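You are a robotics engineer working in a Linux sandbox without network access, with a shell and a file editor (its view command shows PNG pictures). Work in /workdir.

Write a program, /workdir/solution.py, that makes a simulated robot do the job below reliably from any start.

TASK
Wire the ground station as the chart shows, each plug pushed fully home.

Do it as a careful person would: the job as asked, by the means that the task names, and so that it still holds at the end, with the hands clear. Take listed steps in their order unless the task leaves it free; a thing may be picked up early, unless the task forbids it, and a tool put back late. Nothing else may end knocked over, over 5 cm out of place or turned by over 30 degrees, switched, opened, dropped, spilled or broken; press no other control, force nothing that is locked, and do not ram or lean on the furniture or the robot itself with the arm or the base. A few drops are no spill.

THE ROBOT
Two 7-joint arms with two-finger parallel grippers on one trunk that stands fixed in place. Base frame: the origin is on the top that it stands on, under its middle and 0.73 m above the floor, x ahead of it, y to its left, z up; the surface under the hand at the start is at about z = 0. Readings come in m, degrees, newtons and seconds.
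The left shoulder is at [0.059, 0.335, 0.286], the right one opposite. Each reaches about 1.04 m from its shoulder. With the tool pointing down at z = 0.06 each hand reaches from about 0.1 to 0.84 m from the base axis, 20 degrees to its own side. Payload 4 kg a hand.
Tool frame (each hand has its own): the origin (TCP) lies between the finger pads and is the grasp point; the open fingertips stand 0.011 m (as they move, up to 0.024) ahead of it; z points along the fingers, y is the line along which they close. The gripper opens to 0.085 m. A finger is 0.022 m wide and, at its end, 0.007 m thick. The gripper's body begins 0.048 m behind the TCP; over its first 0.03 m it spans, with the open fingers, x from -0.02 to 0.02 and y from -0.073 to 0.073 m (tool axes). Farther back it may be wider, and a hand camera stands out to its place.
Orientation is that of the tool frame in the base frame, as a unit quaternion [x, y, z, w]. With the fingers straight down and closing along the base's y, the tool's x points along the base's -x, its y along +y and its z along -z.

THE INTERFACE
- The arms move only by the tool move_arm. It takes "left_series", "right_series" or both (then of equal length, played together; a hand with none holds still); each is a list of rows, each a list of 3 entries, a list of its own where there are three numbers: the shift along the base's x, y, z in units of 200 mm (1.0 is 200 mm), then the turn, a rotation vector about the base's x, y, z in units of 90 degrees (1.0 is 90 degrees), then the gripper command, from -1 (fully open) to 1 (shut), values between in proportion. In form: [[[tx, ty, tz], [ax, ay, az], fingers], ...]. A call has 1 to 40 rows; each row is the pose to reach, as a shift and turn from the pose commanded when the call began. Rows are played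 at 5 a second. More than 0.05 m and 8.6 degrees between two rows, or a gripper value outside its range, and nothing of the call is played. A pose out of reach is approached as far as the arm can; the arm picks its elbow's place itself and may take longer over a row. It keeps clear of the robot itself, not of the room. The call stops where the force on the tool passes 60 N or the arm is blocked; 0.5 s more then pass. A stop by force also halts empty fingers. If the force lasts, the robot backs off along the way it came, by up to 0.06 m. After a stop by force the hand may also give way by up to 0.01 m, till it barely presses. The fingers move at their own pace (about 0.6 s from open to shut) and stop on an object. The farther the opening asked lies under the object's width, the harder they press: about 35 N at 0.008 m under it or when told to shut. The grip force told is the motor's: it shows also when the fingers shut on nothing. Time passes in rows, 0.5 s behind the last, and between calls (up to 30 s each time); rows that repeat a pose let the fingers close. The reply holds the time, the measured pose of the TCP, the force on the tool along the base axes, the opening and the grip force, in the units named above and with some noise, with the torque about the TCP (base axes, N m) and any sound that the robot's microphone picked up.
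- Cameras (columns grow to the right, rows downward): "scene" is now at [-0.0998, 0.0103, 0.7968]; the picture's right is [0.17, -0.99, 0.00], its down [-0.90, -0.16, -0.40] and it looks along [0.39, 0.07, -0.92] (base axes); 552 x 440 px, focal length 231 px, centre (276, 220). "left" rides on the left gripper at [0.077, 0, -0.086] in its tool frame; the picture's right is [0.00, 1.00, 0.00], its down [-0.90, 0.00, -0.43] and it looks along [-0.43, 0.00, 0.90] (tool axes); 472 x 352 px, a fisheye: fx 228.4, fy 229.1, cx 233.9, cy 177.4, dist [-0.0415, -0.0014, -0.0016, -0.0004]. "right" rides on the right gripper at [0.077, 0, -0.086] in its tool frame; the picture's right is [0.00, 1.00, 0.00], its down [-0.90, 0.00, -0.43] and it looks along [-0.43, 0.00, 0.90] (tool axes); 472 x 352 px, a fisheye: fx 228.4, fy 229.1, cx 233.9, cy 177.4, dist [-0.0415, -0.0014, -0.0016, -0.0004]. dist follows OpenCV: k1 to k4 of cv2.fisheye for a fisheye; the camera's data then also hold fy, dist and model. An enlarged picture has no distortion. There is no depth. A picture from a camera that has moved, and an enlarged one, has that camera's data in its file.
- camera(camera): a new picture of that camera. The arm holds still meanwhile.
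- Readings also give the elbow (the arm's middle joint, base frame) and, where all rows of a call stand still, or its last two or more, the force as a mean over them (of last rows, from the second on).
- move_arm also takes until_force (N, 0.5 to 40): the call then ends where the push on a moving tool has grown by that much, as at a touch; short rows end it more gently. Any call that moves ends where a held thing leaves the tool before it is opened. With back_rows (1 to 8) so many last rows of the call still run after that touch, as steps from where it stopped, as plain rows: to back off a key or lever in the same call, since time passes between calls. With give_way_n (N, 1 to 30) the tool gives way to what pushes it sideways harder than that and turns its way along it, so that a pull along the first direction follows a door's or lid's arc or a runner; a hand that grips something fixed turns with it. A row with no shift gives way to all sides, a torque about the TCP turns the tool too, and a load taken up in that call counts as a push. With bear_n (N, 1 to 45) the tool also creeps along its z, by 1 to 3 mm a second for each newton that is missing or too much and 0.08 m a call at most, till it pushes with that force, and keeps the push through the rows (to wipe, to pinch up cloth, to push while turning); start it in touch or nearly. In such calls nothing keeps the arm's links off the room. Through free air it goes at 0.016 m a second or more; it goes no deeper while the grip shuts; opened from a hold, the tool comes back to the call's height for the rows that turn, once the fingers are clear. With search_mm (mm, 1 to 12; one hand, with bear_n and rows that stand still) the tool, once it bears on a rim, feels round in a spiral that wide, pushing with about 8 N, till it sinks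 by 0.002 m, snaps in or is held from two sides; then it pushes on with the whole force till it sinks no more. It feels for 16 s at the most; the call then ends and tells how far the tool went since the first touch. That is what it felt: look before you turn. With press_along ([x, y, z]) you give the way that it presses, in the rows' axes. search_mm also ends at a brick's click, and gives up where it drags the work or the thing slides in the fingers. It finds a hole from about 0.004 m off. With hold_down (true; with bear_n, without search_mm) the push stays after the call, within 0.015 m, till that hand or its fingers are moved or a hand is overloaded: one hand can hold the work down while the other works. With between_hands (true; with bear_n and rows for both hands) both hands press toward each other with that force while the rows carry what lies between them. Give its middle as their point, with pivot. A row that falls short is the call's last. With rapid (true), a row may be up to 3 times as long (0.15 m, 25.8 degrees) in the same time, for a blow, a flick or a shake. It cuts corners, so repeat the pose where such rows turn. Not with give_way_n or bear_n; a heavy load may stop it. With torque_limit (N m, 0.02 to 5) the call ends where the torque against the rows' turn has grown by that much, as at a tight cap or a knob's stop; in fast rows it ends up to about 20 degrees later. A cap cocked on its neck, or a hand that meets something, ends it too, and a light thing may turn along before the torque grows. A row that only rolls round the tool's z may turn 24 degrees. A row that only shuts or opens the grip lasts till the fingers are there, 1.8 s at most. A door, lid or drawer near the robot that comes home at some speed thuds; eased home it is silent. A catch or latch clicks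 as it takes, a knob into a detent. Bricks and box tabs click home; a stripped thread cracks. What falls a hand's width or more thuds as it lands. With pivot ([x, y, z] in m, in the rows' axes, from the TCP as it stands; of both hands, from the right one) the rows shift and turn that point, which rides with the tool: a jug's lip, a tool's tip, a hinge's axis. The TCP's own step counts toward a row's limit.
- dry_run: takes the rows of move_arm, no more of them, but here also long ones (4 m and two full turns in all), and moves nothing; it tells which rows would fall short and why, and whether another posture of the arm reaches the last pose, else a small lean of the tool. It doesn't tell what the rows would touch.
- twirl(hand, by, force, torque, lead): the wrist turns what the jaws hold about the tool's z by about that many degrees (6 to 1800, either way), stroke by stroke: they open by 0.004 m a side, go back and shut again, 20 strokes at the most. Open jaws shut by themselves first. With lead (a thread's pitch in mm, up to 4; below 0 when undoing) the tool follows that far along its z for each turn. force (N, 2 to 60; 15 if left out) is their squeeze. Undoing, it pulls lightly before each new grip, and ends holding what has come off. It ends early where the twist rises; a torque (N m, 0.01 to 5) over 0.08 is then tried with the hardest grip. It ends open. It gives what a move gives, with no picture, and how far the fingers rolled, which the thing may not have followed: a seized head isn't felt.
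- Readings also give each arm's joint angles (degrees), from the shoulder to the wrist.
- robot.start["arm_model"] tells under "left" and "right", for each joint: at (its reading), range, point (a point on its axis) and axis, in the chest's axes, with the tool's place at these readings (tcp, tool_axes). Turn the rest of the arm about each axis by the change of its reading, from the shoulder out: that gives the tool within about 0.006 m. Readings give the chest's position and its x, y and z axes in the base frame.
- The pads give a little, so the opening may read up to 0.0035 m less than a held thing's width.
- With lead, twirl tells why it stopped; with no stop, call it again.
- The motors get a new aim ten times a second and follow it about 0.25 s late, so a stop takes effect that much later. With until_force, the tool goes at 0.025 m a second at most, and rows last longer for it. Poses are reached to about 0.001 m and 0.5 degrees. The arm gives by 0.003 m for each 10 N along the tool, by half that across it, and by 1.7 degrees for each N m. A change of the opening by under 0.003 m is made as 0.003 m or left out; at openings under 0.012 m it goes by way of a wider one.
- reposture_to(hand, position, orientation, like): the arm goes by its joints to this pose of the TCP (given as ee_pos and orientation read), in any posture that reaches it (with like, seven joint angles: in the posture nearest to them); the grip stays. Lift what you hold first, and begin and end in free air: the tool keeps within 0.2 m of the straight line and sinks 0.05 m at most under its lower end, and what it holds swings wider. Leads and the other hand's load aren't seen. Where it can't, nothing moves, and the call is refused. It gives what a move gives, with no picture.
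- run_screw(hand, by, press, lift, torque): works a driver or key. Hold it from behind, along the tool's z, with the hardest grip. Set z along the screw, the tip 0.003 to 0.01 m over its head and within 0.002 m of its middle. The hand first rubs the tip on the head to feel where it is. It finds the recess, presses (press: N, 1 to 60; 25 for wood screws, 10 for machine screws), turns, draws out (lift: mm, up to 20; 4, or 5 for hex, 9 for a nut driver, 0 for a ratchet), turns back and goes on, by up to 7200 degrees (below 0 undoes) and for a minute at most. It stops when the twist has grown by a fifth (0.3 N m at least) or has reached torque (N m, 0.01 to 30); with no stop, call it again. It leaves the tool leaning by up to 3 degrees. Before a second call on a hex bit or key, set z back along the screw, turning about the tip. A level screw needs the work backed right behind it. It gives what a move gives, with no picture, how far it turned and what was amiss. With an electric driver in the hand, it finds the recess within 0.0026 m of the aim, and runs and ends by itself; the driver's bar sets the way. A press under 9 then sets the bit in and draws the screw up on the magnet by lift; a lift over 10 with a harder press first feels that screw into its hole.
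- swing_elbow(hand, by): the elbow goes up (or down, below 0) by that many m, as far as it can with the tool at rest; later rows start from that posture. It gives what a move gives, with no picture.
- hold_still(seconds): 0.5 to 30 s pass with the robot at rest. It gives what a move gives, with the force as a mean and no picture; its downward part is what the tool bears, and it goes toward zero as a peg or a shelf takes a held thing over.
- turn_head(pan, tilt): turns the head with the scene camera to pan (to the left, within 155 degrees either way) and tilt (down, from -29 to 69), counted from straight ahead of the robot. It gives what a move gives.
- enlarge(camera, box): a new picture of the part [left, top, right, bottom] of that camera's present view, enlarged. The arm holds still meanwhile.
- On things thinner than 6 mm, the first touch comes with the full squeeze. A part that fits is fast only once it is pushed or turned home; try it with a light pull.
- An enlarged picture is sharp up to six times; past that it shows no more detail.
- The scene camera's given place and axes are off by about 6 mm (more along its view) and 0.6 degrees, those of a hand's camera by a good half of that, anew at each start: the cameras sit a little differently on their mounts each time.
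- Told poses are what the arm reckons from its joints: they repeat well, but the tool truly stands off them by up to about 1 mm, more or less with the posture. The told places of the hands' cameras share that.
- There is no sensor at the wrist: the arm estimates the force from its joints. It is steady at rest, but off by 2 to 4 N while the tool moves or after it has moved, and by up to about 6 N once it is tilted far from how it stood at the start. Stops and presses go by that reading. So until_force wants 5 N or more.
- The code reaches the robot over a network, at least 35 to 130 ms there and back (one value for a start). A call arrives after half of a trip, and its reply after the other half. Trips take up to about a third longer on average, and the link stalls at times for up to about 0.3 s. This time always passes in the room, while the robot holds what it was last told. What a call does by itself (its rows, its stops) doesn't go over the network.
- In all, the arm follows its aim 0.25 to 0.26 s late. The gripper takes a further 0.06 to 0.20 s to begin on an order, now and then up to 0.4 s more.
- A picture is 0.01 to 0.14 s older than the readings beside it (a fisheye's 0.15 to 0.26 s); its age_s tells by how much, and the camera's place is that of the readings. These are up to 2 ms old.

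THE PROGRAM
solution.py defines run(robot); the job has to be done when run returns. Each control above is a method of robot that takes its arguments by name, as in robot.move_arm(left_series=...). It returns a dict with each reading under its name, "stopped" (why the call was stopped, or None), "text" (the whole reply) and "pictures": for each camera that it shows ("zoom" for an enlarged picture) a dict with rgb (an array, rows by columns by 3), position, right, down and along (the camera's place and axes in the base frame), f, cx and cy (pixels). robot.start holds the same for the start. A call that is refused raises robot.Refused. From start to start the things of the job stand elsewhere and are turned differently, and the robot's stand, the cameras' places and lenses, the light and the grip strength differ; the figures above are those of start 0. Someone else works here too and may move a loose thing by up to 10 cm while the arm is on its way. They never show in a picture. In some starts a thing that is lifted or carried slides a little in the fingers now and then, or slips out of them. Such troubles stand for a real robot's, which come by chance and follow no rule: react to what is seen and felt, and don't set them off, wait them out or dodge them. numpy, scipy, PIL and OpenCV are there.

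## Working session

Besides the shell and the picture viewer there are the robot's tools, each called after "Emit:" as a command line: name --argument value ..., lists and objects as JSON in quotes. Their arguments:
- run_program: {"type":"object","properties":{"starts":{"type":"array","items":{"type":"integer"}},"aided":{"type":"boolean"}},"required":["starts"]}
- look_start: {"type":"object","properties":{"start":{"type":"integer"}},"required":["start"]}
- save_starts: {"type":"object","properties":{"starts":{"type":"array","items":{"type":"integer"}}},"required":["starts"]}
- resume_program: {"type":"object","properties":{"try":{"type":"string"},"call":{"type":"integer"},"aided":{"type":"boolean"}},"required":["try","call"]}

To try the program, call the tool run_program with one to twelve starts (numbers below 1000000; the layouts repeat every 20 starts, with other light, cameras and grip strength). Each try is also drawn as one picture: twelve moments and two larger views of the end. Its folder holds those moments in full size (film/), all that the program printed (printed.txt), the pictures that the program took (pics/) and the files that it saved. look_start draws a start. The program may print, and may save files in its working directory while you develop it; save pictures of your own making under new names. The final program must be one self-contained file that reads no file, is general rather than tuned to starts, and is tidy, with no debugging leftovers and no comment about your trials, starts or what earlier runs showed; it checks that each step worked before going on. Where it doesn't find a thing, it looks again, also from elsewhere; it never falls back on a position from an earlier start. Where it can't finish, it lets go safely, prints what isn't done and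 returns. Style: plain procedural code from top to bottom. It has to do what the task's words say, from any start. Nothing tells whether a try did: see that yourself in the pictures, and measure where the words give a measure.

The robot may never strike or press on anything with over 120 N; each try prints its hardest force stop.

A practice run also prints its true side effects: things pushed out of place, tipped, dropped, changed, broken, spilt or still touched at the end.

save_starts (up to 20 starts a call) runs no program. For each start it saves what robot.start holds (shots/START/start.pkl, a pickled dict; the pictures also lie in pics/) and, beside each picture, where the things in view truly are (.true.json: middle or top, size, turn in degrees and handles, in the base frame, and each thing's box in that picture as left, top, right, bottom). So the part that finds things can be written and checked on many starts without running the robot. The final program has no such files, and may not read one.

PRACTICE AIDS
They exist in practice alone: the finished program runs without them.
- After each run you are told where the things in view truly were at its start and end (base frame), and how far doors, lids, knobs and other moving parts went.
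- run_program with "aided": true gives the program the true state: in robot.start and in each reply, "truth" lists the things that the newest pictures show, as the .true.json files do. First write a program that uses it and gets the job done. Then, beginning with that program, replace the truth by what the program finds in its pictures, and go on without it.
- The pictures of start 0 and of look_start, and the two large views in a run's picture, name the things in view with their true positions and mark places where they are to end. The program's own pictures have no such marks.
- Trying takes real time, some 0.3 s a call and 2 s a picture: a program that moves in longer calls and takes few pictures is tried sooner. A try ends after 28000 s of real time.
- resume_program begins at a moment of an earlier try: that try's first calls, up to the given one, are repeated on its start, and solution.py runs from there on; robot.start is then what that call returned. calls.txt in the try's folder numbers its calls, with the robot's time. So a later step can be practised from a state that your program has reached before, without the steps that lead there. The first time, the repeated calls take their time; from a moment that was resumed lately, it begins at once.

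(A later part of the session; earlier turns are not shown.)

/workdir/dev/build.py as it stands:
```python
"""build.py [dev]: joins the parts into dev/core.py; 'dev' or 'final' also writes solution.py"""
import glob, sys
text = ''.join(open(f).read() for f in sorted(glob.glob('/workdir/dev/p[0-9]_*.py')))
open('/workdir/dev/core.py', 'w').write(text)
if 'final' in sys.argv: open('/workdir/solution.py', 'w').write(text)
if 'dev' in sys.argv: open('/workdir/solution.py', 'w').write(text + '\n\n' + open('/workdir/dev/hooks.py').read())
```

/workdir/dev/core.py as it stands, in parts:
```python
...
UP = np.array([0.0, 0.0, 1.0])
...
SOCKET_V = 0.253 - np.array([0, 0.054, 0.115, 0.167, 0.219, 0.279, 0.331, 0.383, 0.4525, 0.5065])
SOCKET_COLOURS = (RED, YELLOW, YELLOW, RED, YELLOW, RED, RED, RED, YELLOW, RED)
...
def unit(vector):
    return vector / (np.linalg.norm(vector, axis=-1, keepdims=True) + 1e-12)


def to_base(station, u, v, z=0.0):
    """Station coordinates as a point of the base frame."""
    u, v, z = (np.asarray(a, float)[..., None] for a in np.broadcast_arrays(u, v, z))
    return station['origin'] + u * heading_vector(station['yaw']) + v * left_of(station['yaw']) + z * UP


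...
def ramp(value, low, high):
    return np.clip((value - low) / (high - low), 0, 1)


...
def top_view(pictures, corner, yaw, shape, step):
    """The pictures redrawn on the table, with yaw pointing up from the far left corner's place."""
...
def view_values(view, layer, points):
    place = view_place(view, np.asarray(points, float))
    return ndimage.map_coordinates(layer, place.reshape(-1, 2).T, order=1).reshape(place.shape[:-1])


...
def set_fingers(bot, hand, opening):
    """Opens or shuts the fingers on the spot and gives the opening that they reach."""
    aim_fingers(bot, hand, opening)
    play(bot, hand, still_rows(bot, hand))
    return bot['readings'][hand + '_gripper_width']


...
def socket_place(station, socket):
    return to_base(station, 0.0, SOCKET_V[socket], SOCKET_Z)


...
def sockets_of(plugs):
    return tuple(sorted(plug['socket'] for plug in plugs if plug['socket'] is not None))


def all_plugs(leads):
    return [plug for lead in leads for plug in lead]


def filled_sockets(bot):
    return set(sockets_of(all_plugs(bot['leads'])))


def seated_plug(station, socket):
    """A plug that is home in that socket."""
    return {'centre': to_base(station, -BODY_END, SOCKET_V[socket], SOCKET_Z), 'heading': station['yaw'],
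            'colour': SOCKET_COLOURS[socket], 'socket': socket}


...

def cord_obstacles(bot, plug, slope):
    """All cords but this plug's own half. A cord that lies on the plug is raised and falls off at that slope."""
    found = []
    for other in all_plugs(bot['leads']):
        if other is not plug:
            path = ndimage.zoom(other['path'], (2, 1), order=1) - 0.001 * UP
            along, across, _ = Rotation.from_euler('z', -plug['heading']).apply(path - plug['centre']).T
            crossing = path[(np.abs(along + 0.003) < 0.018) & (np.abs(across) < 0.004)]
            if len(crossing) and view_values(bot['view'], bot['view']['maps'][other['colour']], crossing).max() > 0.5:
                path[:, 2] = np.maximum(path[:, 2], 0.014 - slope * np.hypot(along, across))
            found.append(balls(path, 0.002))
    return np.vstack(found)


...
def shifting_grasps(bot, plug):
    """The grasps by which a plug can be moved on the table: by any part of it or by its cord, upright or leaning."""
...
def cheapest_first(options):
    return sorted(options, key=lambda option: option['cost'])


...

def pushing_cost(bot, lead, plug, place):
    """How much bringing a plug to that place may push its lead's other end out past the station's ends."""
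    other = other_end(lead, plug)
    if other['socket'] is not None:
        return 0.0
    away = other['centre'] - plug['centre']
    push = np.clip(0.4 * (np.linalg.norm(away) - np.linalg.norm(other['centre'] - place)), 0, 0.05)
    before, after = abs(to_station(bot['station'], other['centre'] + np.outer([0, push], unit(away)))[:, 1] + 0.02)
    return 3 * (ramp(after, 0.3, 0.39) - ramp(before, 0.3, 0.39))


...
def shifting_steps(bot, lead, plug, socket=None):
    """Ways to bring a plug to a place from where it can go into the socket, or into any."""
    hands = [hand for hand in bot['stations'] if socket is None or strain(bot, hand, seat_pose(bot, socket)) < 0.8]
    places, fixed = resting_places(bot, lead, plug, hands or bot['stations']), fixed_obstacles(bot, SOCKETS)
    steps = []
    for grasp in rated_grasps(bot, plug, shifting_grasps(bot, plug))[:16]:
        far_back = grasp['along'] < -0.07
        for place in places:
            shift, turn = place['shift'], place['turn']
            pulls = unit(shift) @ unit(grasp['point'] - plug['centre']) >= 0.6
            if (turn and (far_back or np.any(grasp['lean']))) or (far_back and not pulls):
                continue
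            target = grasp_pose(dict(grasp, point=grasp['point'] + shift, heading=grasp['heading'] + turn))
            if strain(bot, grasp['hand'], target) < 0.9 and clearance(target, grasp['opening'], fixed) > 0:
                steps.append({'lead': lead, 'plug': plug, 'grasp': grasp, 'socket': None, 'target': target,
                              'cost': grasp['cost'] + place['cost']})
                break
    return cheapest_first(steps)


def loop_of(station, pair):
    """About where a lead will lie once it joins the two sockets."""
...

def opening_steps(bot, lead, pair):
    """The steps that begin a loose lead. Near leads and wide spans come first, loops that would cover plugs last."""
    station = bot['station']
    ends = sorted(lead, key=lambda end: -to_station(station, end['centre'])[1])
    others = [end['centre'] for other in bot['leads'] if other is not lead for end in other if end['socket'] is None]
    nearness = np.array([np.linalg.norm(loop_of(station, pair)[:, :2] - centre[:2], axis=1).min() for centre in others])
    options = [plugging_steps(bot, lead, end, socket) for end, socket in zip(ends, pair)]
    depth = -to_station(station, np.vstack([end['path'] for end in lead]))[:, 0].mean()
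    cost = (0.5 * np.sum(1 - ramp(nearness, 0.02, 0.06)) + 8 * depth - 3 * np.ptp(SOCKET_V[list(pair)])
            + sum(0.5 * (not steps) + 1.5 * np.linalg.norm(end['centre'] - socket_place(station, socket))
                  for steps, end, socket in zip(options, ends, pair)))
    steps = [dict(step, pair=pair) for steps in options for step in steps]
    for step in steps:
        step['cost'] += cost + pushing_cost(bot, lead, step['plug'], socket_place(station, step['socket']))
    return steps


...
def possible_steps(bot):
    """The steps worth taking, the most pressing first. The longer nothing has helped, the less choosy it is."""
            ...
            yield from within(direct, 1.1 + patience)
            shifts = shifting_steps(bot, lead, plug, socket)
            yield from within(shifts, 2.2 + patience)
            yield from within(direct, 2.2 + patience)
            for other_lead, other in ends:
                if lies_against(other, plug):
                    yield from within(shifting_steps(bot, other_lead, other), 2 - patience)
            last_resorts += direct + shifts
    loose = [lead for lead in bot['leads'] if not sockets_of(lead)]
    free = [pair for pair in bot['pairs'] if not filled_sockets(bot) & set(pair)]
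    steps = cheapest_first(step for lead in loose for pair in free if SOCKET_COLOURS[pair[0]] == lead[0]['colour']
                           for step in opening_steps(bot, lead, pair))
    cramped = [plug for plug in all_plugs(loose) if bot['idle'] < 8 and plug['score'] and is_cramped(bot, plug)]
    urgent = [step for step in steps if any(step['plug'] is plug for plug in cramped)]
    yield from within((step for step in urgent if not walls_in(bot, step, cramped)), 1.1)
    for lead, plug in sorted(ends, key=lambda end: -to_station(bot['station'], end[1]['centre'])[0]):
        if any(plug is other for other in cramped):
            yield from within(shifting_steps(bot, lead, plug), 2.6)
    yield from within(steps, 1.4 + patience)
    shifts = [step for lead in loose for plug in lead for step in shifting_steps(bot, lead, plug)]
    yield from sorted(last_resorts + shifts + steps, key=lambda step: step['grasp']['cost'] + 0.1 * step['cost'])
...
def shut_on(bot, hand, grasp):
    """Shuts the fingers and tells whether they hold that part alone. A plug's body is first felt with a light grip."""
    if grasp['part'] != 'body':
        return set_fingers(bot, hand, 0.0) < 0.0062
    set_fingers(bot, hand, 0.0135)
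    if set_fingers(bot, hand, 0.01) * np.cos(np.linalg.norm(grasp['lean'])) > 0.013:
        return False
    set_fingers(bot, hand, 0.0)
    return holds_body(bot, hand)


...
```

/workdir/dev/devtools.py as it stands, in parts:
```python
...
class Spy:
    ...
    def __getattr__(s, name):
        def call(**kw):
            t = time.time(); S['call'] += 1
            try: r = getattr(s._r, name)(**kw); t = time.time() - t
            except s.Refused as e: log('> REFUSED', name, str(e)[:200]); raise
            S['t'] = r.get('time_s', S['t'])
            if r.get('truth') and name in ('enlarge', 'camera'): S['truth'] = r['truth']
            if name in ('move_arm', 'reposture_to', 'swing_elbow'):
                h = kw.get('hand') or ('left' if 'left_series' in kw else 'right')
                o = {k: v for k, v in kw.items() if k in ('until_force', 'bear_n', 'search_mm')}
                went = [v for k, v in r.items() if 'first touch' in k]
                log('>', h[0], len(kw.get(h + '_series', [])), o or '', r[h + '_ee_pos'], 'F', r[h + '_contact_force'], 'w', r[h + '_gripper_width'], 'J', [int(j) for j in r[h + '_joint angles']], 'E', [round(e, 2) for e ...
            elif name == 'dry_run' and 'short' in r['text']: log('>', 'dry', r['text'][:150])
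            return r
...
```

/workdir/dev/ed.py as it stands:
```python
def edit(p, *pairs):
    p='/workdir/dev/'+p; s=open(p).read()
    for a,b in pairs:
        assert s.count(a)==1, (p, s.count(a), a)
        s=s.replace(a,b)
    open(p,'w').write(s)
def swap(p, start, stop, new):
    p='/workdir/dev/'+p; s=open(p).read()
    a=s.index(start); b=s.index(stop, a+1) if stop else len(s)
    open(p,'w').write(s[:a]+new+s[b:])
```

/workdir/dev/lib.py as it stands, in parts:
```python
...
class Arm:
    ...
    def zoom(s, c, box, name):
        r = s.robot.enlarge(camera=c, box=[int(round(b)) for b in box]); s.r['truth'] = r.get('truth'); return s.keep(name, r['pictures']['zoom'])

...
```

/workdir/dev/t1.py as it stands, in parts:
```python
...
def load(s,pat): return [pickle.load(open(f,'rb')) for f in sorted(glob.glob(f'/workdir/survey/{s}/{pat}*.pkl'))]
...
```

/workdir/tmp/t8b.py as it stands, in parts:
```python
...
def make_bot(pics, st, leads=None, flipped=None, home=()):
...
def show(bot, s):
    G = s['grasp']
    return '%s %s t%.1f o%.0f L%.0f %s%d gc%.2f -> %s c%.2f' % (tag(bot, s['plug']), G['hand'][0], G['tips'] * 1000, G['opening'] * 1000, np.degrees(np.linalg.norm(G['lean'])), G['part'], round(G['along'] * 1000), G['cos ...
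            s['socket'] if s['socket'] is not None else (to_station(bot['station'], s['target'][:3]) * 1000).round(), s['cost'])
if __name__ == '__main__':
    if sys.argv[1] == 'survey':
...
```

```bash
cd /workdir && ls runs | tail -20; for d in runs/02[1-6]*; do echo $d; cat $d/printed.txt | cut -c1-200 | head -14; done; grep -n "def patch" -A60 dev/devextra.py | head -80
```

```text
020_start158
020_start159
021_start156
022_start121
023_start156
024_start121
025_start156
026_start121
027_start160
027_start161
027_start162
027_start163
027_start164
027_start165
027_start166
027_start167
027_start168
027_start171
027_start176
027_start177
runs/021_start156
right [0.3264, -0.1166, 0.0298] [0.719, 0.695, 0.001, 0.004]
stopped in row 3 (right hand): the force on the tool passed its limit at 60 N (the readings are from after the stop); the commanded pose is now the measured one 1.5 [[0.3258, -0.1168, 0.0339], [0.721,
None 2.7000000000000455 [[0.3263, -0.1167, 0.0339], [0.721, 0.693, 0.006, -0.001], [-1.4, 0.7, 4.3], 0.012, 37.3]
runs/022_start121
left [0.3671, 0.1066, 0.0289] [-0.674, 0.738, -0.001, 0.002]
stopped in row 1 (left hand): the force on the tool passed its limit at 60 N (the readings are from after the stop); the commanded pose is now the measured one 1.099999999999966 [[0.3671, 0.1032, 0.03
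None 2.2999999999999545 [[0.367, 0.1032, 0.0317], [-0.673, 0.74, -0.004, -0.003], [0.7, -0.3, -2.6], 0.0, 29.3]
runs/023_start156
0.017  [[0.3247, -0.1177, 0.0293], [-0.2, 1.2, 0.1], 0.0176, 1.0]
0.0135  [[0.3249, -0.1176, 0.0294], [-0.1, 1.4, -0.3], 0.014, 0.9]
0.01  [[0.3248, -0.1176, 0.0296], [-0.4, 1.0, -0.3], 0.012, 17.2]
0.0  [[0.3248, -0.1176, 0.0296], [-0.2, 0.9, -0.4], 0.012, 38.4]
runs/024_start121
0.017  [[0.3672, 0.1066, 0.0289], [-0.9, -0.5, -0.8], 0.0168, 0.2]
0.0135  [[0.3671, 0.1065, 0.0289], [-1.0, -0.6, -0.7], 0.0148, 4.2]
0.01  [[0.3671, 0.1066, 0.0289], [-1.1, -0.3, -0.7], 0.0137, 13.7]
0.0  [[0.3675, 0.1063, 0.029], [0.1, -1.6, -0.6], 0.0028, 36.1]
runs/025_start156
2.7000000000000455 stopped in row 7 (right hand): the force on the tool passed its limit at 60 N (t [[0.3276, -0.1157, 0.0357], [0.5, 0.6, 6.4], 0.0132, 0.7]
runs/026_start121
2.7999999999999545  [[0.3676, 0.1056, 0.0308], [-0.6, -2.2, 2.0], 0.0025, 35.7]
3:def patch(g, S, log, dump):
4-    def truth_plugs():
5-        out = []
6-        for t in S['truth'] or []:
7-            if 'plug' in t['name']: out.append((t['name'][0], np.array(t['centre']), t.get('tilt')))
8-        return out
9-    def near(p):
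10-        T = truth_plugs()
11-        return min(T, key=lambda t: np.linalg.norm(t[1] - p)) if T else None
12-    def tag(bot, p):
13-        uv = g['to_station'](bot['station'], p['centre'])
14-        return ('S%d(%.1f,%.2f)' % (p['socket'], -1000 * (uv[0] + 0.013), p['score']) if p['socket'] is not None else
15-                '(%d,%d,%d;%.2f)' % (*(uv * 1000), np.degrees(g['wrap'](p['heading'] - bot['station']['yaw'])), p['score']))
16-    look = g['look_at_leads']
17-    def look_at_leads(bot, *a):
18-        t = time.time(); look(bot, *a); v = bot['view']
19-        im = np.clip(v['rgb'] * 110 / np.median(v['rgb'][..., 1]), 0, 255).astype(np.uint8)[..., ::-1].copy()
20-        px = lambda q: np.round(g['view_place'](v, q)[..., ::-1]).astype(np.int32)
21-        for k, lead in enumerate(bot['leads']):
22-            c = [(255, 255, 255), (255, 255, 0), (255, 0, 255), (0, 0, 0), (255, 120, 0), (0, 255, 0), (0, 255, 0)][k % 7]
23-            for q in px(np.vstack([p['path'] for p in lead])): cv2.circle(im, tuple(q), 1, c, -1)
24-            for p in lead: cv2.arrowedLine(im, tuple(px(p['centre'])), tuple(px(p['centre'] + 0.03 * g['heading_vector'](p['heading']))), c)
25-        cv2.putText(im, str(S['call']), (5, 25), 0, 0.8, (255, 255, 255), 2)
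26-        cv2.imwrite('%03d_look.png' % S['call'], im)
27-        dump('look', {'pictures': S['last'], 'station': bot['station'], 'stations': bot['stations'], 'truth': S['truth'], 'leads': bot['leads'], 'flipped': bot['flipped'], 'home': set(bot['home'])})
28-        log('LOOK', ' | '.join('RY'[l[0]['colour']] + ' ' + ' '.join(tag(bot, p) for p in l) for l in bot['leads']), '%.0fs' % (time.time() - t))
29-    g['look_at_leads'] = look_at_leads
30-    hp = g['head_pictures']
31-    def head_pictures(*a): S['last'] = hp(*a); return S['last']
32-    g['head_pictures'] = head_pictures
33-    ns = g['next_step']
34-    def next_step(bot):
35-        t = time.time(); s = ns(bot)
36-        if s:
37-            G = s['grasp']
38-            log('STEP', 'RY'[s['plug']['colour']], tag(bot, s['plug']), G['hand'], 'tips %.1f open %.0f lean %.0f run %s' % (G['tips'] * 1000, G['opening'] * 1000, np.degrees(np.linalg.norm(G['lean'])), G['part'] + '%d' % round(G['along'] * 1000)),
39-                'to', s['socket'] if s['socket'] is not None else (g['to_station'](bot['station'], s['target'][:3]) * 1000).round(), 'cost %.2f %.1fs' % (s['cost'], time.time() - t))
40-        else: log('STEP none')
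41-        return s
42-    g['next_step'] = next_step
43-    hpic = g['hand_picture']
44-    def hand_picture(bot, hand, point, radius):
45-        p = hpic(bot, hand, point, radius); now = g['present_pose'](bot, hand); t = near(point)
46-        dump('hand', {'picture': p, 'pose': now, 'point': point, 'radius': radius, 'truth': t, 'w': bot['readings'][hand + '_gripper_width'], 'station': bot['stations'].get(hand)})
47-        if t and np.linalg.norm(t[1] - point) < 0.03: log('true', t[1], t[2], 'in tool', (g['turn_of'](now).inv().apply(t[1] - now[:3]) * 1000).round(1))
48-        return p
49-    g['hand_picture'] = hand_picture
50-    sh = g['sight_hold']
51-    def sight_hold(bot, hand, colour, hold):
52-        r = sh(bot, hand, colour, hold)
53-        log('HOLD', 'prior', (hold['centre'] * 1000).round(1), r and ((r['centre'] * 1000).round(1), 'pitch %.1f slide %.1f' % (np.degrees(r['pitch']), r['slide'] * 1000)))
54-        return r
55-    g['sight_hold'] = sight_hold
56-    sp = g['sight_plug']
57-    def sight_plug(bot, hand, plug):
58-        r = sp(bot, hand, plug); st = bot['stations'][hand]
59-        log('SIGHT', hand[0], 'S%s' % plug['socket'] if plug['socket'] is not None else '', r and 'd %s turn %.0f score %.2f' % (((g['to_station'](st, r['centre']) - g['to_station'](st, plug['centre'])) * 1000).round(1), np.degrees(g['wrap'](r['heading'] - plug['heading'])), r['score']))
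60-        return r
61-    g['sight_plug'] = sight_plug
62-    ss = g['settle_station']
63-    def settle_station(sightings, station):
```

```bash
cd /workdir && cat > tmp/ou.py <<'EOF'
import sys, glob, pickle; sys.path.insert(0,'/workdir/dev')
from core import *
import t8
seen=set()
for d in sorted(glob.glob('runs/018_*')+glob.glob('runs/020_*')+glob.glob('runs/027_*')):
    f=sorted(glob.glob(d+'/*_look.pkl'))[0]
    D=pickle.load(open(f,'rb')); st=D['station']
    view=top_view(D['pictures'], to_base(st,0.1,0.44,0.004), st['yaw'], (520,940), 0.001)
    out=[]
    L=D['leads']
    P=[ndimage.zoom(np.vstack([l[0]['path'],l[1]['path'][::-1]]),(4,1),order=1) for l in L]
    for i in range(len(L)):
        for j in range(i+1,len(L)):
            if L[i][0]['colour']==L[j][0]['colour']: continue
            dist=np.linalg.norm(P[i][:,None,:2]-P[j][None,:,:2],axis=2)
            if dist.min()<0.002:
                a=view_values(view,view['maps'][L[j][0]['colour']],P[i][dist.min(1)<0.003]).max()
                b=view_values(view,view['maps'][L[i][0]['colour']],P[j][dist.min(0)<0.003]).max()
                out.append('%s%d under %.2f / %s%d under %.2f'%('RY'[L[i][0]['colour']],i,a,'RY'[L[j][0]['colour']],j,b))
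    print(d[5:],int(d.split('start')[1])%20,' | '.join(out), '  all:', [round(float(view_values(view,view['maps'][1-l[0]['colour']],p).max()),2) for l,p in zip(L,P)])
EOF
python tmp/ou.py | sort -k2 -n
```

```text
018_start120 0 R1 under 0.00 / Y4 under 1.00   all: [0.0, 0.0, 0.0, 0.0, 1.0]
027_start160 0 R1 under 0.00 / Y4 under 1.00   all: [0.0, 0.0, 0.0, 0.0, 1.0]
018_start121 1 R0 under 0.94 / Y4 under 0.00 | R1 under 0.00 / Y3 under 1.00 | R1 under 1.00 / Y4 under 0.01   all: [0.94, 1.0, 0.0, 1.0, 0.01]
027_start161 1 R0 under 0.99 / Y4 under 0.01 | R1 under 0.00 / Y3 under 1.00 | R1 under 1.00 / Y4 under 0.00   all: [0.99, 1.0, 0.0, 1.0, 0.01]
020_start142 2 R2 under 0.94 / Y3 under 0.00   all: [0.0, 0.0, 0.99, 0.0, 0.0]
027_start162 2 R0 under 1.00 / Y3 under 0.00   all: [1.0, 0.0, 0.0, 0.01, 0.01]
018_start123 3 R1 under 1.00 / Y3 under 0.00   all: [0.0, 1.0, 0.0, 0.0, 0.0]
027_start163 3 R0 under 1.00 / Y3 under 0.00   all: [1.0, 0.0, 0.0, 0.0, 0.16]
020_start144 4 R1 under 0.99 / Y3 under 0.00 | R1 under 0.99 / Y4 under 0.00   all: [0.0, 0.99, 0.0, 1.0, 0.0]
027_start164 4 R1 under 0.97 / Y3 under 0.00 | R1 under 0.97 / Y4 under 0.01   all: [0.0, 0.97, 0.0, 1.0, 0.02]
018_start105 5    all: [0.0, 0.0, 0.0, 0.0, 0.02]
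018_start145 5    all: [0.0, 0.0, 0.0, 0.0, 0.0]
027_start165 5    all: [0.0, 0.0, 0.0, 0.0, 0.0]
018_start126 6 R2 under 1.00 / Y4 under 0.00   all: [0.0, 0.0, 1.0, 0.0, 0.0]
027_start166 6 R0 under 1.00 / Y4 under 0.00   all: [1.0, 0.0, 0.0, 0.0, 0.0]
018_start127 7    all: [0.0, 0.0, 0.0, 0.0, 0.0]
027_start167 7    all: [0.0, 0.0, 0.0, 0.0, 0.0]
018_start128 8 R2 under 1.00 / Y4 under 0.00   all: [0.21, 0.0, 1.0, 0.0, 0.0]
020_start148 8 R2 under 1.00 / Y4 under 0.00   all: [0.12, 0.0, 1.0, 0.0, 0.0]
027_start168 8 R0 under 1.00 / Y3 under 0.00   all: [1.0, 0.2, 0.0, 0.0, 0.0]
020_start149 9 R2 under 0.04 / Y3 under 1.00   all: [0.0, 0.0, 0.04, 1.0, 0.0]
020_start150 10    all: [0.0, 0.0, 0.0, 0.0, 0.0]
018_start131 11 R0 under 1.00 / Y4 under 0.00   all: [1.0, 0.0, 0.0, 0.0, 0.0]
027_start171 11 R2 under 1.00 / Y3 under 0.00   all: [0.0, 0.0, 1.0, 0.01, 0.01]
018_start132 12    all: [0.0, 0.0, 0.0, 0.0, 0.0]
020_start152 12    all: [0.0, 0.0, 0.0, 0.01, 0.01]
020_start153 13 R0 under 1.00 / Y3 under 0.00   all: [1.0, 0.0, 0.0, 0.0, 0.0]
020_start154 14    all: [0.0, 0.0, 0.0, 0.0, 0.0]
018_start135 15 R2 under 1.00 / Y3 under 0.00   all: [0.0, 0.0, 1.0, 0.02, 0.0]
020_start156 16 R2 under 1.00 / Y4 under 0.07   all: [0.0, 0.0, 1.0, 0.01, 0.07]
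027_start176 16 R2 under 1.00 / Y3 under 0.00   all: [0.04, 0.0, 1.0, 0.0, 0.0]
020_start157 17 R0 under 0.05 / Y4 under 1.00 | R1 under 0.00 / Y3 under 1.00   all: [0.05, 0.0, 0.0, 1.0, 1.0]
027_start177 17 R0 under 0.06 / Y4 under 1.00 | R2 under 0.04 / Y3 under 1.00   all: [0.06, 0.0, 0.04, 1.0, 1.0]
020_start158 18    all: [0.0, 0.0, 0.0, 0.0, 0.0]
018_start139 19 R0 under 1.00 / Y4 under 0.00   all: [1.0, 0.0, 0.0, 0.0, 0.0]
020_start159 19 R1 under 0.99 / Y3 under 0.00   all: [0.0, 1.0, 0.0, 0.0, 0.0]
```

```bash
cd /workdir && cp dev/core.py dev/core_before.py && cp dev/p*.py dev/bak/ && grep -ln "def pushing_cost\|def shut_on\|def cord_obstacles\|def opening_steps" dev/p*.py && cat dev/ed.py && cd dev && python - <<'EOF'
from ed import edit
import glob
def where(name): return [f for f in glob.glob('p[0-9]_*.py') if 'def %s(' % name in open(f).read()][0]
edit(where('pushing_cost'),
("""    push = np.clip(0.4 * (np.linalg.norm(away) - np.linalg.norm(other['centre'] - place)), 0, 0.05)
""", """    nearer, along = np.linalg.norm(away) - np.linalg.norm(other['centre'] - place), (place - plug['centre']) @ unit(away)
    push = np.clip(0.4 * nearer, 0, 0.05) + 0.12 * ramp(along, 0.2, 0.4)
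"""),
("""shifting_grasps(bot, plug))[:16]:""", """shifting_grasps(bot, plug))[:16 * (1 + bot['idle'])]:"""),
("""def opening_steps(bot, lead, pair):""", """def free_pairs(bot):
    return [pair for pair in bot['pairs'] if not filled_sockets(bot) & set(pair)]


def tangling_cost(bot, lead, pair):
    \"\"\"The risk of linking the lead with a loose one whose sockets lie so far off that both cords would be taut.

    Two cords link where the lower one is lifted first, or where the first one's loop comes to lie on the second.
    \"\"\"
    colour, view = 1 - lead[0]['colour'], bot['view']
    far_off = any(max(SOCKET_V[b] - SOCKET_V[pair[0]], SOCKET_V[pair[1]] - SOCKET_V[a]) > 0.12
                  for a, b in free_pairs(bot) if SOCKET_COLOURS[a] == colour)
    others = [end['path'] for other in bot['leads'] for end in other if end['colour'] == colour and not sockets_of(other)]
    if not (far_off and others):
        return 0.0
    path = np.vstack([ndimage.zoom(end['path'], (4, 1), order=1) for end in lead])
    hidden = path[view_values(view, view['maps'][colour], path) > 0.7]
    points = np.vstack([hidden, loop_of(bot['station'], pair)])
    return 1.5 * (np.linalg.norm(points[:, None, :2] - np.vstack(others)[:, :2], axis=2).min() < 0.008)


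def opening_steps(bot, lead, pair):"""),
("""            + sum(0.5 * (not steps) + 1.5 * np.linalg.norm(end['centre'] - socket_place(station, socket))
                  for steps, end, socket in zip(options, ends, pair)))
""", """            + sum(0.5 * (not steps) + 1.5 * np.linalg.norm(end['centre'] - socket_place(station, socket))
                  for steps, end, socket in zip(options, ends, pair)) + tangling_cost(bot, lead, pair))
"""),
("""    free = [pair for pair in bot['pairs'] if not filled_sockets(bot) & set(pair)]
    steps = cheapest_first(step for lead in loose for pair in free if SOCKET_COLOURS[pair[0]] == lead[0]['colour']
                           for step in opening_steps(bot, lead, pair))
""", """    steps = cheapest_first(step for lead in loose for pair in free_pairs(bot)
                           if SOCKET_COLOURS[pair[0]] == lead[0]['colour'] for step in opening_steps(bot, lead, pair))
"""))
edit(where('cord_obstacles'),
("""    \"\"\"All cords but this plug's own half. A cord that lies on the plug is raised and falls off at that slope.\"\"\"
""", """    \"\"\"All cords but this plug's own half. A cord that lies on the plug is raised and falls off at that slope.

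    A cord that hangs between two sockets may not come down to the table.
    \"\"\"
"""),
("""    for other in all_plugs(bot['leads']):
        if other is not plug:
            path = ndimage.zoom(other['path'], (2, 1), order=1) - 0.001 * UP
""", """    for lead, other in ((lead, other) for lead in bot['leads'] for other in lead):
        if other is not plug:
            path = ndimage.zoom(other['path'], (2, 1), order=1) - 0.001 * UP
            if len(sockets_of(lead)) == 2:
                path[:, 2] = np.maximum(path[:, 2], 0.007)
"""))
edit(where('shut_on'),
("""    set_fingers(bot, hand, 0.0135)
    if set_fingers(bot, hand, 0.01) * np.cos(np.linalg.norm(grasp['lean'])) > 0.013:
        return False
""", """    for opening, widest in ((0.0135, 0.0144), (0.01, 0.013)):
        if set_fingers(bot, hand, opening) * np.cos(np.linalg.norm(grasp['lean'])) > widest:
            return False
"""))
EOF
cd .. && python dev/build.py dev && python dev/lint.py
cat > tmp/cmp.py <<'EOF'
import sys, glob, pickle, copy; sys.path.insert(0,'/workdir/dev')
import core, core_before, t8
import numpy as np
from multiprocessing import Pool
def one(f):
    d=pickle.load(open(f,'rb')); bot=t8.make_bot(d['pictures'],d['station'],d['leads'],home=d['home']); bot['flipped']=d['flipped']
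    out=[]
    for m in (core_before,core):
        s=next(m.possible_steps(bot),None); out.append(t8.show(bot,s) if s else None)
    key=lambda s: s and s.rsplit(' c',1)[0].replace(s[s.index(' gc'):s.index(' ->')],'')
    return f,out,key(out[0])!=key(out[1])
if __name__=='__main__':
    fs=[f for r in sys.argv[1:] for f in sorted(glob.glob('runs/%s*/*_look.pkl'%r)) if not('start160' in f and int(f.split('/')[-1][:3])>240)]
    n=0
    for f,out,ch in Pool(2).imap(one,fs):
        if ch: n+=1; print(f[5:-9],'\n    ',out[0],'\n    ',out[1],flush=True)
    print(n,'of',len(fs))
EOF
time python tmp/cmp.py 027 020
```

```text
dev/p7_plan.py
dev/p8_act.py
def edit(p, *pairs):
    p='/workdir/dev/'+p; s=open(p).read()
    for a,b in pairs:
        assert s.count(a)==1, (p, s.count(a), a)
        s=s.replace(a,b)
    open(p,'w').write(s)
def swap(p, start, stop, new):
    p='/workdir/dev/'+p; s=open(p).read()
    a=s.index(start); b=s.index(stop, a+1) if stop else len(s)
    open(p,'w').write(s[:a]+new+s[b:])
unused top ['run']
1702 lines; {120: 2, 125: 0, 130: 0, 135: 0, 140: 0}
027_start160/211 
     Y(-237,-241,-101;0.79) l t1.8 o21 L0 body-6 gc1.00 -> 2 c3.73 
     Y(-259,194,100;0.79) r t1.8 o21 L0 body-6 gc0.96 -> 1 c4.12
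027_start161/162 
     R(-103,98,87;0.71) l t4.5 o21 L0 body-6 gc0.10 -> 3 c1.75 
     R(-143,-176,-84;0.80) r t1.8 o21 L0 body-6 gc0.00 -> 7 c1.95
027_start161/256 
     R(-142,-112,-112;0.82) r t4.5 o21 L0 body-6 gc0.10 -> 9 c1.33 
     R(-220,288,121;0.82) r t1.8 o21 L0 body-6 gc1.09 -> 5 c3.09
027_start163/207 
     Y(-82,168,78;0.79) l t4.5 o21 L0 body-6 gc0.10 -> 4 c0.10 
     Y(-82,168,78;0.79) l t0.8 o14 L0 cord-191 gc1.92 -> [-152.  -48.] c2.32
027_start163/229 
     Y(-118,167,96;0.80) l t4.5 o21 L0 body-6 gc0.10 -> 4 c0.10 
     Y(-118,167,96;0.80) l t3.0 o12 L0 pin26 gc0.70 -> [-162.  193.] c0.98
027_start164/062 
     R(-72,-219,-80;0.80) r t1.8 o21 L0 body-6 gc0.00 -> 9 c1.64 
     R(-72,-219,-80;0.80) r t1.8 o21 L0 body-6 gc0.00 -> 7 c1.66
027_start164/193 
     Y(-113,-174,-89;0.77) r t4.5 o17 L0 body-6 gc0.66 -> 2 c0.68 
     Y(-113,-174,-89;0.77) r t0.8 o14 L0 cord-47 gc0.96 -> [-116.  -68.] c1.60
027_start164/212 
     R(-127,101,94;0.79) l t4.5 o21 L0 body-6 gc0.10 -> 0 c1.47 
     R(-227,103,109;0.81) l t1.8 o21 L0 body-6 gc0.00 -> 0 c1.51
027_start165/202 
     R(-170,-111,-90;0.75) r t4.5 o21 L0 body-6 gc0.10 -> 6 c0.10 
     R(-170,-111,-90;0.75) r t8.7 o21 L30 body-6 gc1.31 -> [-142.  -66.] c1.71
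027_start167/139 
     R(-88,-285,-91;0.81) r t1.8 o21 L0 body-6 gc0.00 -> 9 c0.60 
     R(-88,-285,-91;0.81) r t1.8 o21 L0 body-6 gc0.00 -> 7 c0.94
027_start167/284 
     Y(-102,-166,-61;0.71) r t4.5 o21 L0 body-6 gc1.23 -> [-185. -161.] c1.79 
     Y(-102,-166,-61;0.71) r t0.8 o14 L0 cord-107 gc1.61 -> [-237.  -36.] c2.37
027_start167/322 
     Y(-156,-164,-91;0.66) r t3.0 o12 L0 pin26 gc2.08 -> [-117. -191.] c2.36 
     Y(-156,-164,-91;0.66) r t1.8 o21 L0 body-6 gc2.50 -> 2 c2.52
027_start168/190 
     R(-179,-132,-88;0.81) r t4.5 o21 L0 body-6 gc0.10 -> 9 c1.76 
     R(-179,-132,-88;0.81) r t4.5 o17 L0 body-6 gc0.30 -> 9 c3.46
027_start171/225 
     R(-153,-313,-75;0.87) l t1.8 o21 L0 body-6 gc0.00 -> 9 c1.73 
     Y(-215,206,93;0.74) l t1.8 o21 L0 body-6 gc0.00 -> 1 c2.95
027_start171/294 
     Y(-168,-174,-94;0.79) l t4.5 o21 L0 body-6 gc0.76 -> 2 c0.76 
     Y(-168,-174,-94;0.79) r t4.5 o17 L0 body18 gc0.52 -> [-110. -173.] c1.10
027_start176/259 
     R(-159,-126,-93;0.82) r t4.5 o21 L0 body-6 gc0.10 -> 6 c0.10 
     R(-159,-126,-93;0.82) r t4.5 o17 L0 body6 gc0.37 -> [-119.  -93.] c0.79
027_start177/200 
     Y(-183,140,77;0.80) l t1.8 o21 L0 body-6 gc0.00 -> 1 c2.69 
     R(-244,248,90;0.83) r t1.8 o21 L0 body-6 gc0.63 -> 5 c2.83
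027_start177/272 
     R(-176,119,97;0.80) l t4.5 o21 L0 body-6 gc0.10 -> 5 c0.10 
     R(-176,119,97;0.80) l t4.5 o17 L0 body12 gc0.44 -> [-138.  112.] c0.76
020_start142/102 
     R(-47,-304,-83;0.79) r t2.9 o21 L7 body-6 gc1.06 -> 9 c2.03 
     R(-47,-304,-83;0.79) r t2.9 o21 L7 body-6 gc1.06 -> 6 c2.20
020_start142/163 
     Y(-136,-116,-107;0.75) r t4.5 o21 L0 body-6 gc0.10 -> 8 c0.10 
     Y(-136,-116,-107;0.75) l t8.7 o21 L30 body-6 gc1.22 -> [-206. -131.] c1.77
020_start144/062 
     R(-72,-219,-80;0.79) r t1.8 o21 L0 body-6 gc0.00 -> 9 c1.63 
     R(-72,-219,-80;0.79) r t1.8 o21 L0 body-6 gc0.00 -> 7 c1.66
020_start144/202 
     R(-101,98,86;0.81) l t4.5 o21 L0 body-6 gc0.10 -> 0 c0.99 
     R(-227,103,109;0.80) l t1.8 o21 L0 body-6 gc0.00 -> 0 c1.53
020_start149/184 
     Y(-113,137,85;0.78) l t4.5 o21 L0 body-6 gc0.10 -> 4 c0.10 
     Y(-113,137,85;0.78) l t4.5 o17 L0 body-6 gc0.68 -> 4 c0.68
020_start149/205 
     R(-162,-210,-88;0.82) r t1.8 o21 L0 body-6 gc0.00 -> 9 c1.43 
     R(-162,-210,-88;0.82) r t1.8 o21 L0 body-6 gc0.00 -> 7 c1.70
020_start150/146 
     R(-76,-311,-101;0.81) r t1.8 o21 L0 body-6 gc0.00 -> 9 c0.43 
     Y(-71,313,83;0.76) l t1.8 o21 L0 body-6 gc0.00 -> 4 c0.74
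020_start150/195 
     Y(-159,-112,-92;0.79) r t4.5 o21 L0 body-6 gc0.10 -> 8 c0.10 
     Y(-159,-112,-92;0.79) r t4.5 o17 L0 body-16 gc1.54 -> [-118. -117.] c1.90
020_start152/205 
     Y(-138,-143,-88;0.66) r t4.5 o21 L0 body-6 gc0.10 -> 2 c0.11 
     Y(-138,-143,-88;0.66) r t4.5 o17 L0 body-16 gc1.88 -> [-179. -148.] c2.20
020_start153/121 
     R(-108,-262,-96;0.80) r t1.8 o21 L0 body-6 gc0.00 -> 9 c0.72 
     R(-108,-262,-96;0.80) r t1.8 o21 L0 body-6 gc0.00 -> 6 c0.78
020_start154/171 
     R(-172,-110,-92;0.85) r t4.5 o17 L0 body-6 gc0.30 -> 6 c0.30 
     R(-172,-110,-92;0.85) l t7.7 o17 L30 body-6 gc1.61 -> [-124.  -85.] c2.05
020_start154/222 
     Y(-191,-145,-88;0.81) r t1.8 o21 L0 body-6 gc0.00 -> 2 c3.92 
     Y(-196,294,89;0.79) r t2.9 o21 L7 body-6 gc1.27 -> 1 c3.94
020_start156/169 
     R(-147,-131,-92;0.74) r t4.5 o21 L0 body-6 gc0.24 -> 6 c0.24 
     R(-147,-131,-92;0.74) r t4.5 o17 L0 body18 gc0.52 -> [-188. -130.] c0.83
020_start157/193 
     Y(-184,140,77;0.76) l t1.8 o21 L0 body-6 gc0.00 -> 1 c2.69 
     R(-244,248,90;0.82) r t1.8 o21 L0 body-6 gc0.63 -> 5 c2.84
020_start157/270 
     R(-181,119,101;0.80) l t4.5 o21 L0 body-6 gc0.10 -> 5 c0.10 
     R(-181,119,101;0.80) l t4.5 o17 L0 body12 gc0.44 -> [-144.  111.] c0.76
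020_start158/190 
     R(-144,-118,-86;0.67) l t4.5 o17 L0 body12 gc0.44 -> [-184. -130.] c0.73 
     R(-144,-118,-86;0.67) l t4.5 o17 L0 body18 gc0.52 -> [-183. -136.] c0.80
020_start158/229 
     Y(-126,-321,-84;0.81) l t1.8 o21 L0 body-6 gc0.00 -> 2 c2.06 
     Y(-173,115,93;0.74) l t1.8 o21 L0 body-6 gc0.00 -> 1 c2.07
020_start159/150 
     R(-138,-126,-95;0.81) r t4.5 o21 L0 body-6 gc0.10 -> 6 c0.10 
     R(-138,-126,-95;0.81) r t3.0 o12 L0 pin26 gc0.70 -> [-161. -113.] c1.01
020_start159/188 
     R(-124,112,107;0.82) l t4.5 o21 L0 body-6 gc0.10 -> 3 c0.10 
     R(-124,112,107;0.82) l t1.8 o21 L0 body-6 gc0.20 -> 3 c0.20
37 of 353
real	1m12.922s
user	2m7.592s
sys	0m14.040s
```

```bash
cd /workdir/dev && python - <<'EOF'
from ed import edit, swap
import glob
def where(name): return [f for f in glob.glob('p[0-9]_*.py') if 'def %s(' % name in open(f).read()][0]
edit(where('cord_obstacles'),
("""    \"\"\"All cords but this plug's own half. A cord that lies on the plug is raised and falls off at that slope.

    A cord that hangs between two sockets may not come down to the table.
    \"\"\"
""", """    \"\"\"All cords but this plug's own half. A cord that lies on the plug is raised and falls off at that slope.\"\"\"
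"""),
("""    for lead, other in ((lead, other) for lead in bot['leads'] for other in lead):
        if other is not plug:
            path = ndimage.zoom(other['path'], (2, 1), order=1) - 0.001 * UP
            if len(sockets_of(lead)) == 2:
                path[:, 2] = np.maximum(path[:, 2], 0.007)
""", """    for other in all_plugs(bot['leads']):
        if other is not plug:
            path = ndimage.zoom(other['path'], (2, 1), order=1) - 0.001 * UP
"""))
swap(where('tangling_cost'), 'def tangling_cost', 'def opening_steps', '''def tangling_cost(bot, lead, pair):
    """The risk of linking the lead with a loose one whose sockets lie so far off that both cords would be taut.

    Two cords link where the lower one is lifted first, or where the first one's loop comes to lie on the second.
    """
    colour, view = 1 - lead[0]['colour'], bot['view']
    gaps = [max(SOCKET_V[b] - SOCKET_V[pair[0]], SOCKET_V[pair[1]] - SOCKET_V[a])
            for a, b in free_pairs(bot) if SOCKET_COLOURS[a] == colour]
    others = [end['path'] for end in all_plugs(loose_leads(bot)) if end['colour'] == colour]
    if not others or min(gaps, default=0) < 0.12:
        return 0.0
    path = np.vstack([ndimage.zoom(end['path'], (4, 1), order=1) for end in lead])
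    points = np.vstack([path[view_values(view, view['maps'][colour], path) > 0.7], loop_of(bot['station'], pair)])
    return 1.5 * (np.linalg.norm(points[:, None, :2] - np.vstack(others)[:, :2], axis=2).min() < 0.008)


''')
edit(where('tangling_cost'),
("""def free_pairs(bot):
    return [pair for pair in bot['pairs'] if not filled_sockets(bot) & set(pair)]


""", ""),
("""    loose = [lead for lead in bot['leads'] if not sockets_of(lead)]
""", """    loose = loose_leads(bot)
"""),
("""    nearer, along = np.linalg.norm(away) - np.linalg.norm(other['centre'] - place), (place - plug['centre']) @ unit(away)
    push = np.clip(0.4 * nearer, 0, 0.05) + 0.12 * ramp(along, 0.2, 0.4)
""", """    nearer = np.linalg.norm(away) - np.linalg.norm(other['centre'] - place)
    push = np.clip(0.4 * nearer, 0, 0.05) + 0.12 * ramp((place - plug['centre']) @ unit(away), 0.2, 0.4)
"""))
edit(where('filled_sockets'),
("""def seated_plug(station, socket):""", """def free_pairs(bot):
    return [pair for pair in bot['pairs'] if not filled_sockets(bot) & set(pair)]


def loose_leads(bot):
    return [lead for lead in bot['leads'] if not sockets_of(lead)]


def seated_plug(station, socket):"""))
edit('devtools.py', ("'w', r[h + '_gripper_width'], ", "'w', r[h + '_gripper_width'], 'g', r[h + '_grip_force'], "))
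EOF
cd .. && python dev/build.py dev && python dev/lint.py && python tmp/cmp.py 027 020 018
```

```text
unused top ['run']
1700 lines; {120: 0, 125: 0, 130: 0, 135: 0, 140: 0}
027_start160/211 
     Y(-237,-241,-101;0.79) l t1.8 o21 L0 body-6 gc1.00 -> 2 c3.73 
     Y(-259,194,100;0.79) r t1.8 o21 L0 body-6 gc0.96 -> 1 c4.12
027_start171/225 
     R(-153,-313,-75;0.87) l t1.8 o21 L0 body-6 gc0.00 -> 9 c1.73 
     Y(-215,206,93;0.74) l t1.8 o21 L0 body-6 gc0.00 -> 1 c2.95
027_start177/200 
     Y(-183,140,77;0.80) l t1.8 o21 L0 body-6 gc0.00 -> 1 c2.69 
     R(-244,248,90;0.83) r t1.8 o21 L0 body-6 gc0.63 -> 5 c2.83
020_start149/205 
     R(-162,-210,-88;0.82) r t1.8 o21 L0 body-6 gc0.00 -> 9 c1.43 
     R(-162,-210,-88;0.82) r t1.8 o21 L0 body-6 gc0.00 -> 7 c1.70
020_start154/222 
     Y(-191,-145,-88;0.81) r t1.8 o21 L0 body-6 gc0.00 -> 2 c3.92 
     Y(-196,294,89;0.79) r t2.9 o21 L7 body-6 gc1.27 -> 1 c3.94
020_start157/193 
     Y(-184,140,77;0.76) l t1.8 o21 L0 body-6 gc0.00 -> 1 c2.69 
     R(-244,248,90;0.82) r t1.8 o21 L0 body-6 gc0.63 -> 5 c2.84
020_start158/229 
     Y(-126,-321,-84;0.81) l t1.8 o21 L0 body-6 gc0.00 -> 2 c2.06 
     Y(-173,115,93;0.74) l t1.8 o21 L0 body-6 gc0.00 -> 1 c2.07
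018_start120/194 
     Y(-237,-243,-100;0.76) l t1.8 o21 L0 body-6 gc0.99 -> 2 c3.60 
     Y(-253,182,118;0.75) r t1.8 o21 L0 body-6 gc0.90 -> 1 c4.73
018_start121/197 
     Y(-144,-253,-105;0.76) r t1.8 o21 L0 body-6 gc0.00 -> 2 c1.90 
     Y(-176,185,93;0.78) l t1.8 o21 L0 body-6 gc0.05 -> 1 c3.44
018_start127/278 
     Y(-219,-248,-85;0.72) l t1.8 o21 L0 body-6 gc0.60 -> 2 c3.24 
     Y(-238,185,107;0.78) l t1.8 o21 L0 body-6 gc1.08 -> 1 c3.72
018_start131/212 
     R(-151,-314,-74;0.88) l t1.8 o21 L0 body-6 gc0.00 -> 9 c1.72 
     Y(-215,204,96;0.77) l t1.8 o21 L0 body-6 gc0.00 -> 1 c2.94
11 of 529
```

Emit:
resume_program --try "027_start160" --call 228

```text
start 160: the program ran to its end; ended at 433 s after 26 calls; force stops 0; side effects: none; picture: runs/028_start160/film.png
truly, at the start (base frame, m): power lead middle [0.204, 0.091, 0.003]; power plug middle [0.19, 0.311, 0.006], turned -36.0 degrees; power plug middle [0.218, -0.13, 0.006], turned -29.0 degrees; video lead middle [0.243, -0.014, 0.003]; video plug middle [0.213, 0.207, 0.006], turned 70.0 degrees; video plug middle [0.233, -0.236, 0.006], turned 14.0 degrees; power lead middle [0.312, -0.092, 0.004]; power plug middle [0.341, 0.127, 0.006], turned 29.0 degrees; power plug middle [0.285, -0.311, 0.006], turned -130.0 degrees; video lead middle [0.32, 0.03, 0.003]; video plug middle [0.297, 0.253, 0.006], turned -71.0 degrees; video plug middle [0.362, -0.188, 0.006], turned -39.0 degrees; power lead middle [0.379, 0.077, 0.003]; power plug middle [0.358, 0.297, 0.006], turned -63.0 degrees; power plug middle [0.401, -0.143, 0.006], turned -45.0 degrees; wiring chart middle [0.643, 0.007, 0.133], turned -89.0 degrees
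truly, at the end (base frame, m): power lead middle [0.357, -0.135, 0.021]; power plug middle [0.46, -0.017, 0.042], turned -4.0 degrees; power plug middle [0.46, -0.245, 0.042], turned 154.0 degrees; video lead middle [0.27, 0.206, 0.012]; video plug middle [0.167, 0.377, 0.006], turned -52.0 degrees; video plug middle [0.462, 0.147, 0.042], turned -125.0 degrees; power lead middle [0.385, 0.096, 0.029]; power plug middle [0.46, 0.262, 0.042], turned -7.0 degrees; power plug middle [0.46, -0.069, 0.042], turned 83.0 degrees; video lead middle [0.358, -0.077, 0.021]; video plug middle [0.462, 0.043, 0.042], turned 65.0 degrees; video plug middle [0.462, -0.191, 0.042], turned 115.0 degrees; power lead middle [0.357, -0.021, 0.018]; power plug middle [0.46, 0.095, 0.042], turned -28.0 degrees; power plug middle [0.46, -0.121, 0.042], turned 176.0 degrees; scrap tray middle [0.388, -0.46, 0.012], turned -90.0 degrees
The station was not found. Nothing is wired.
```

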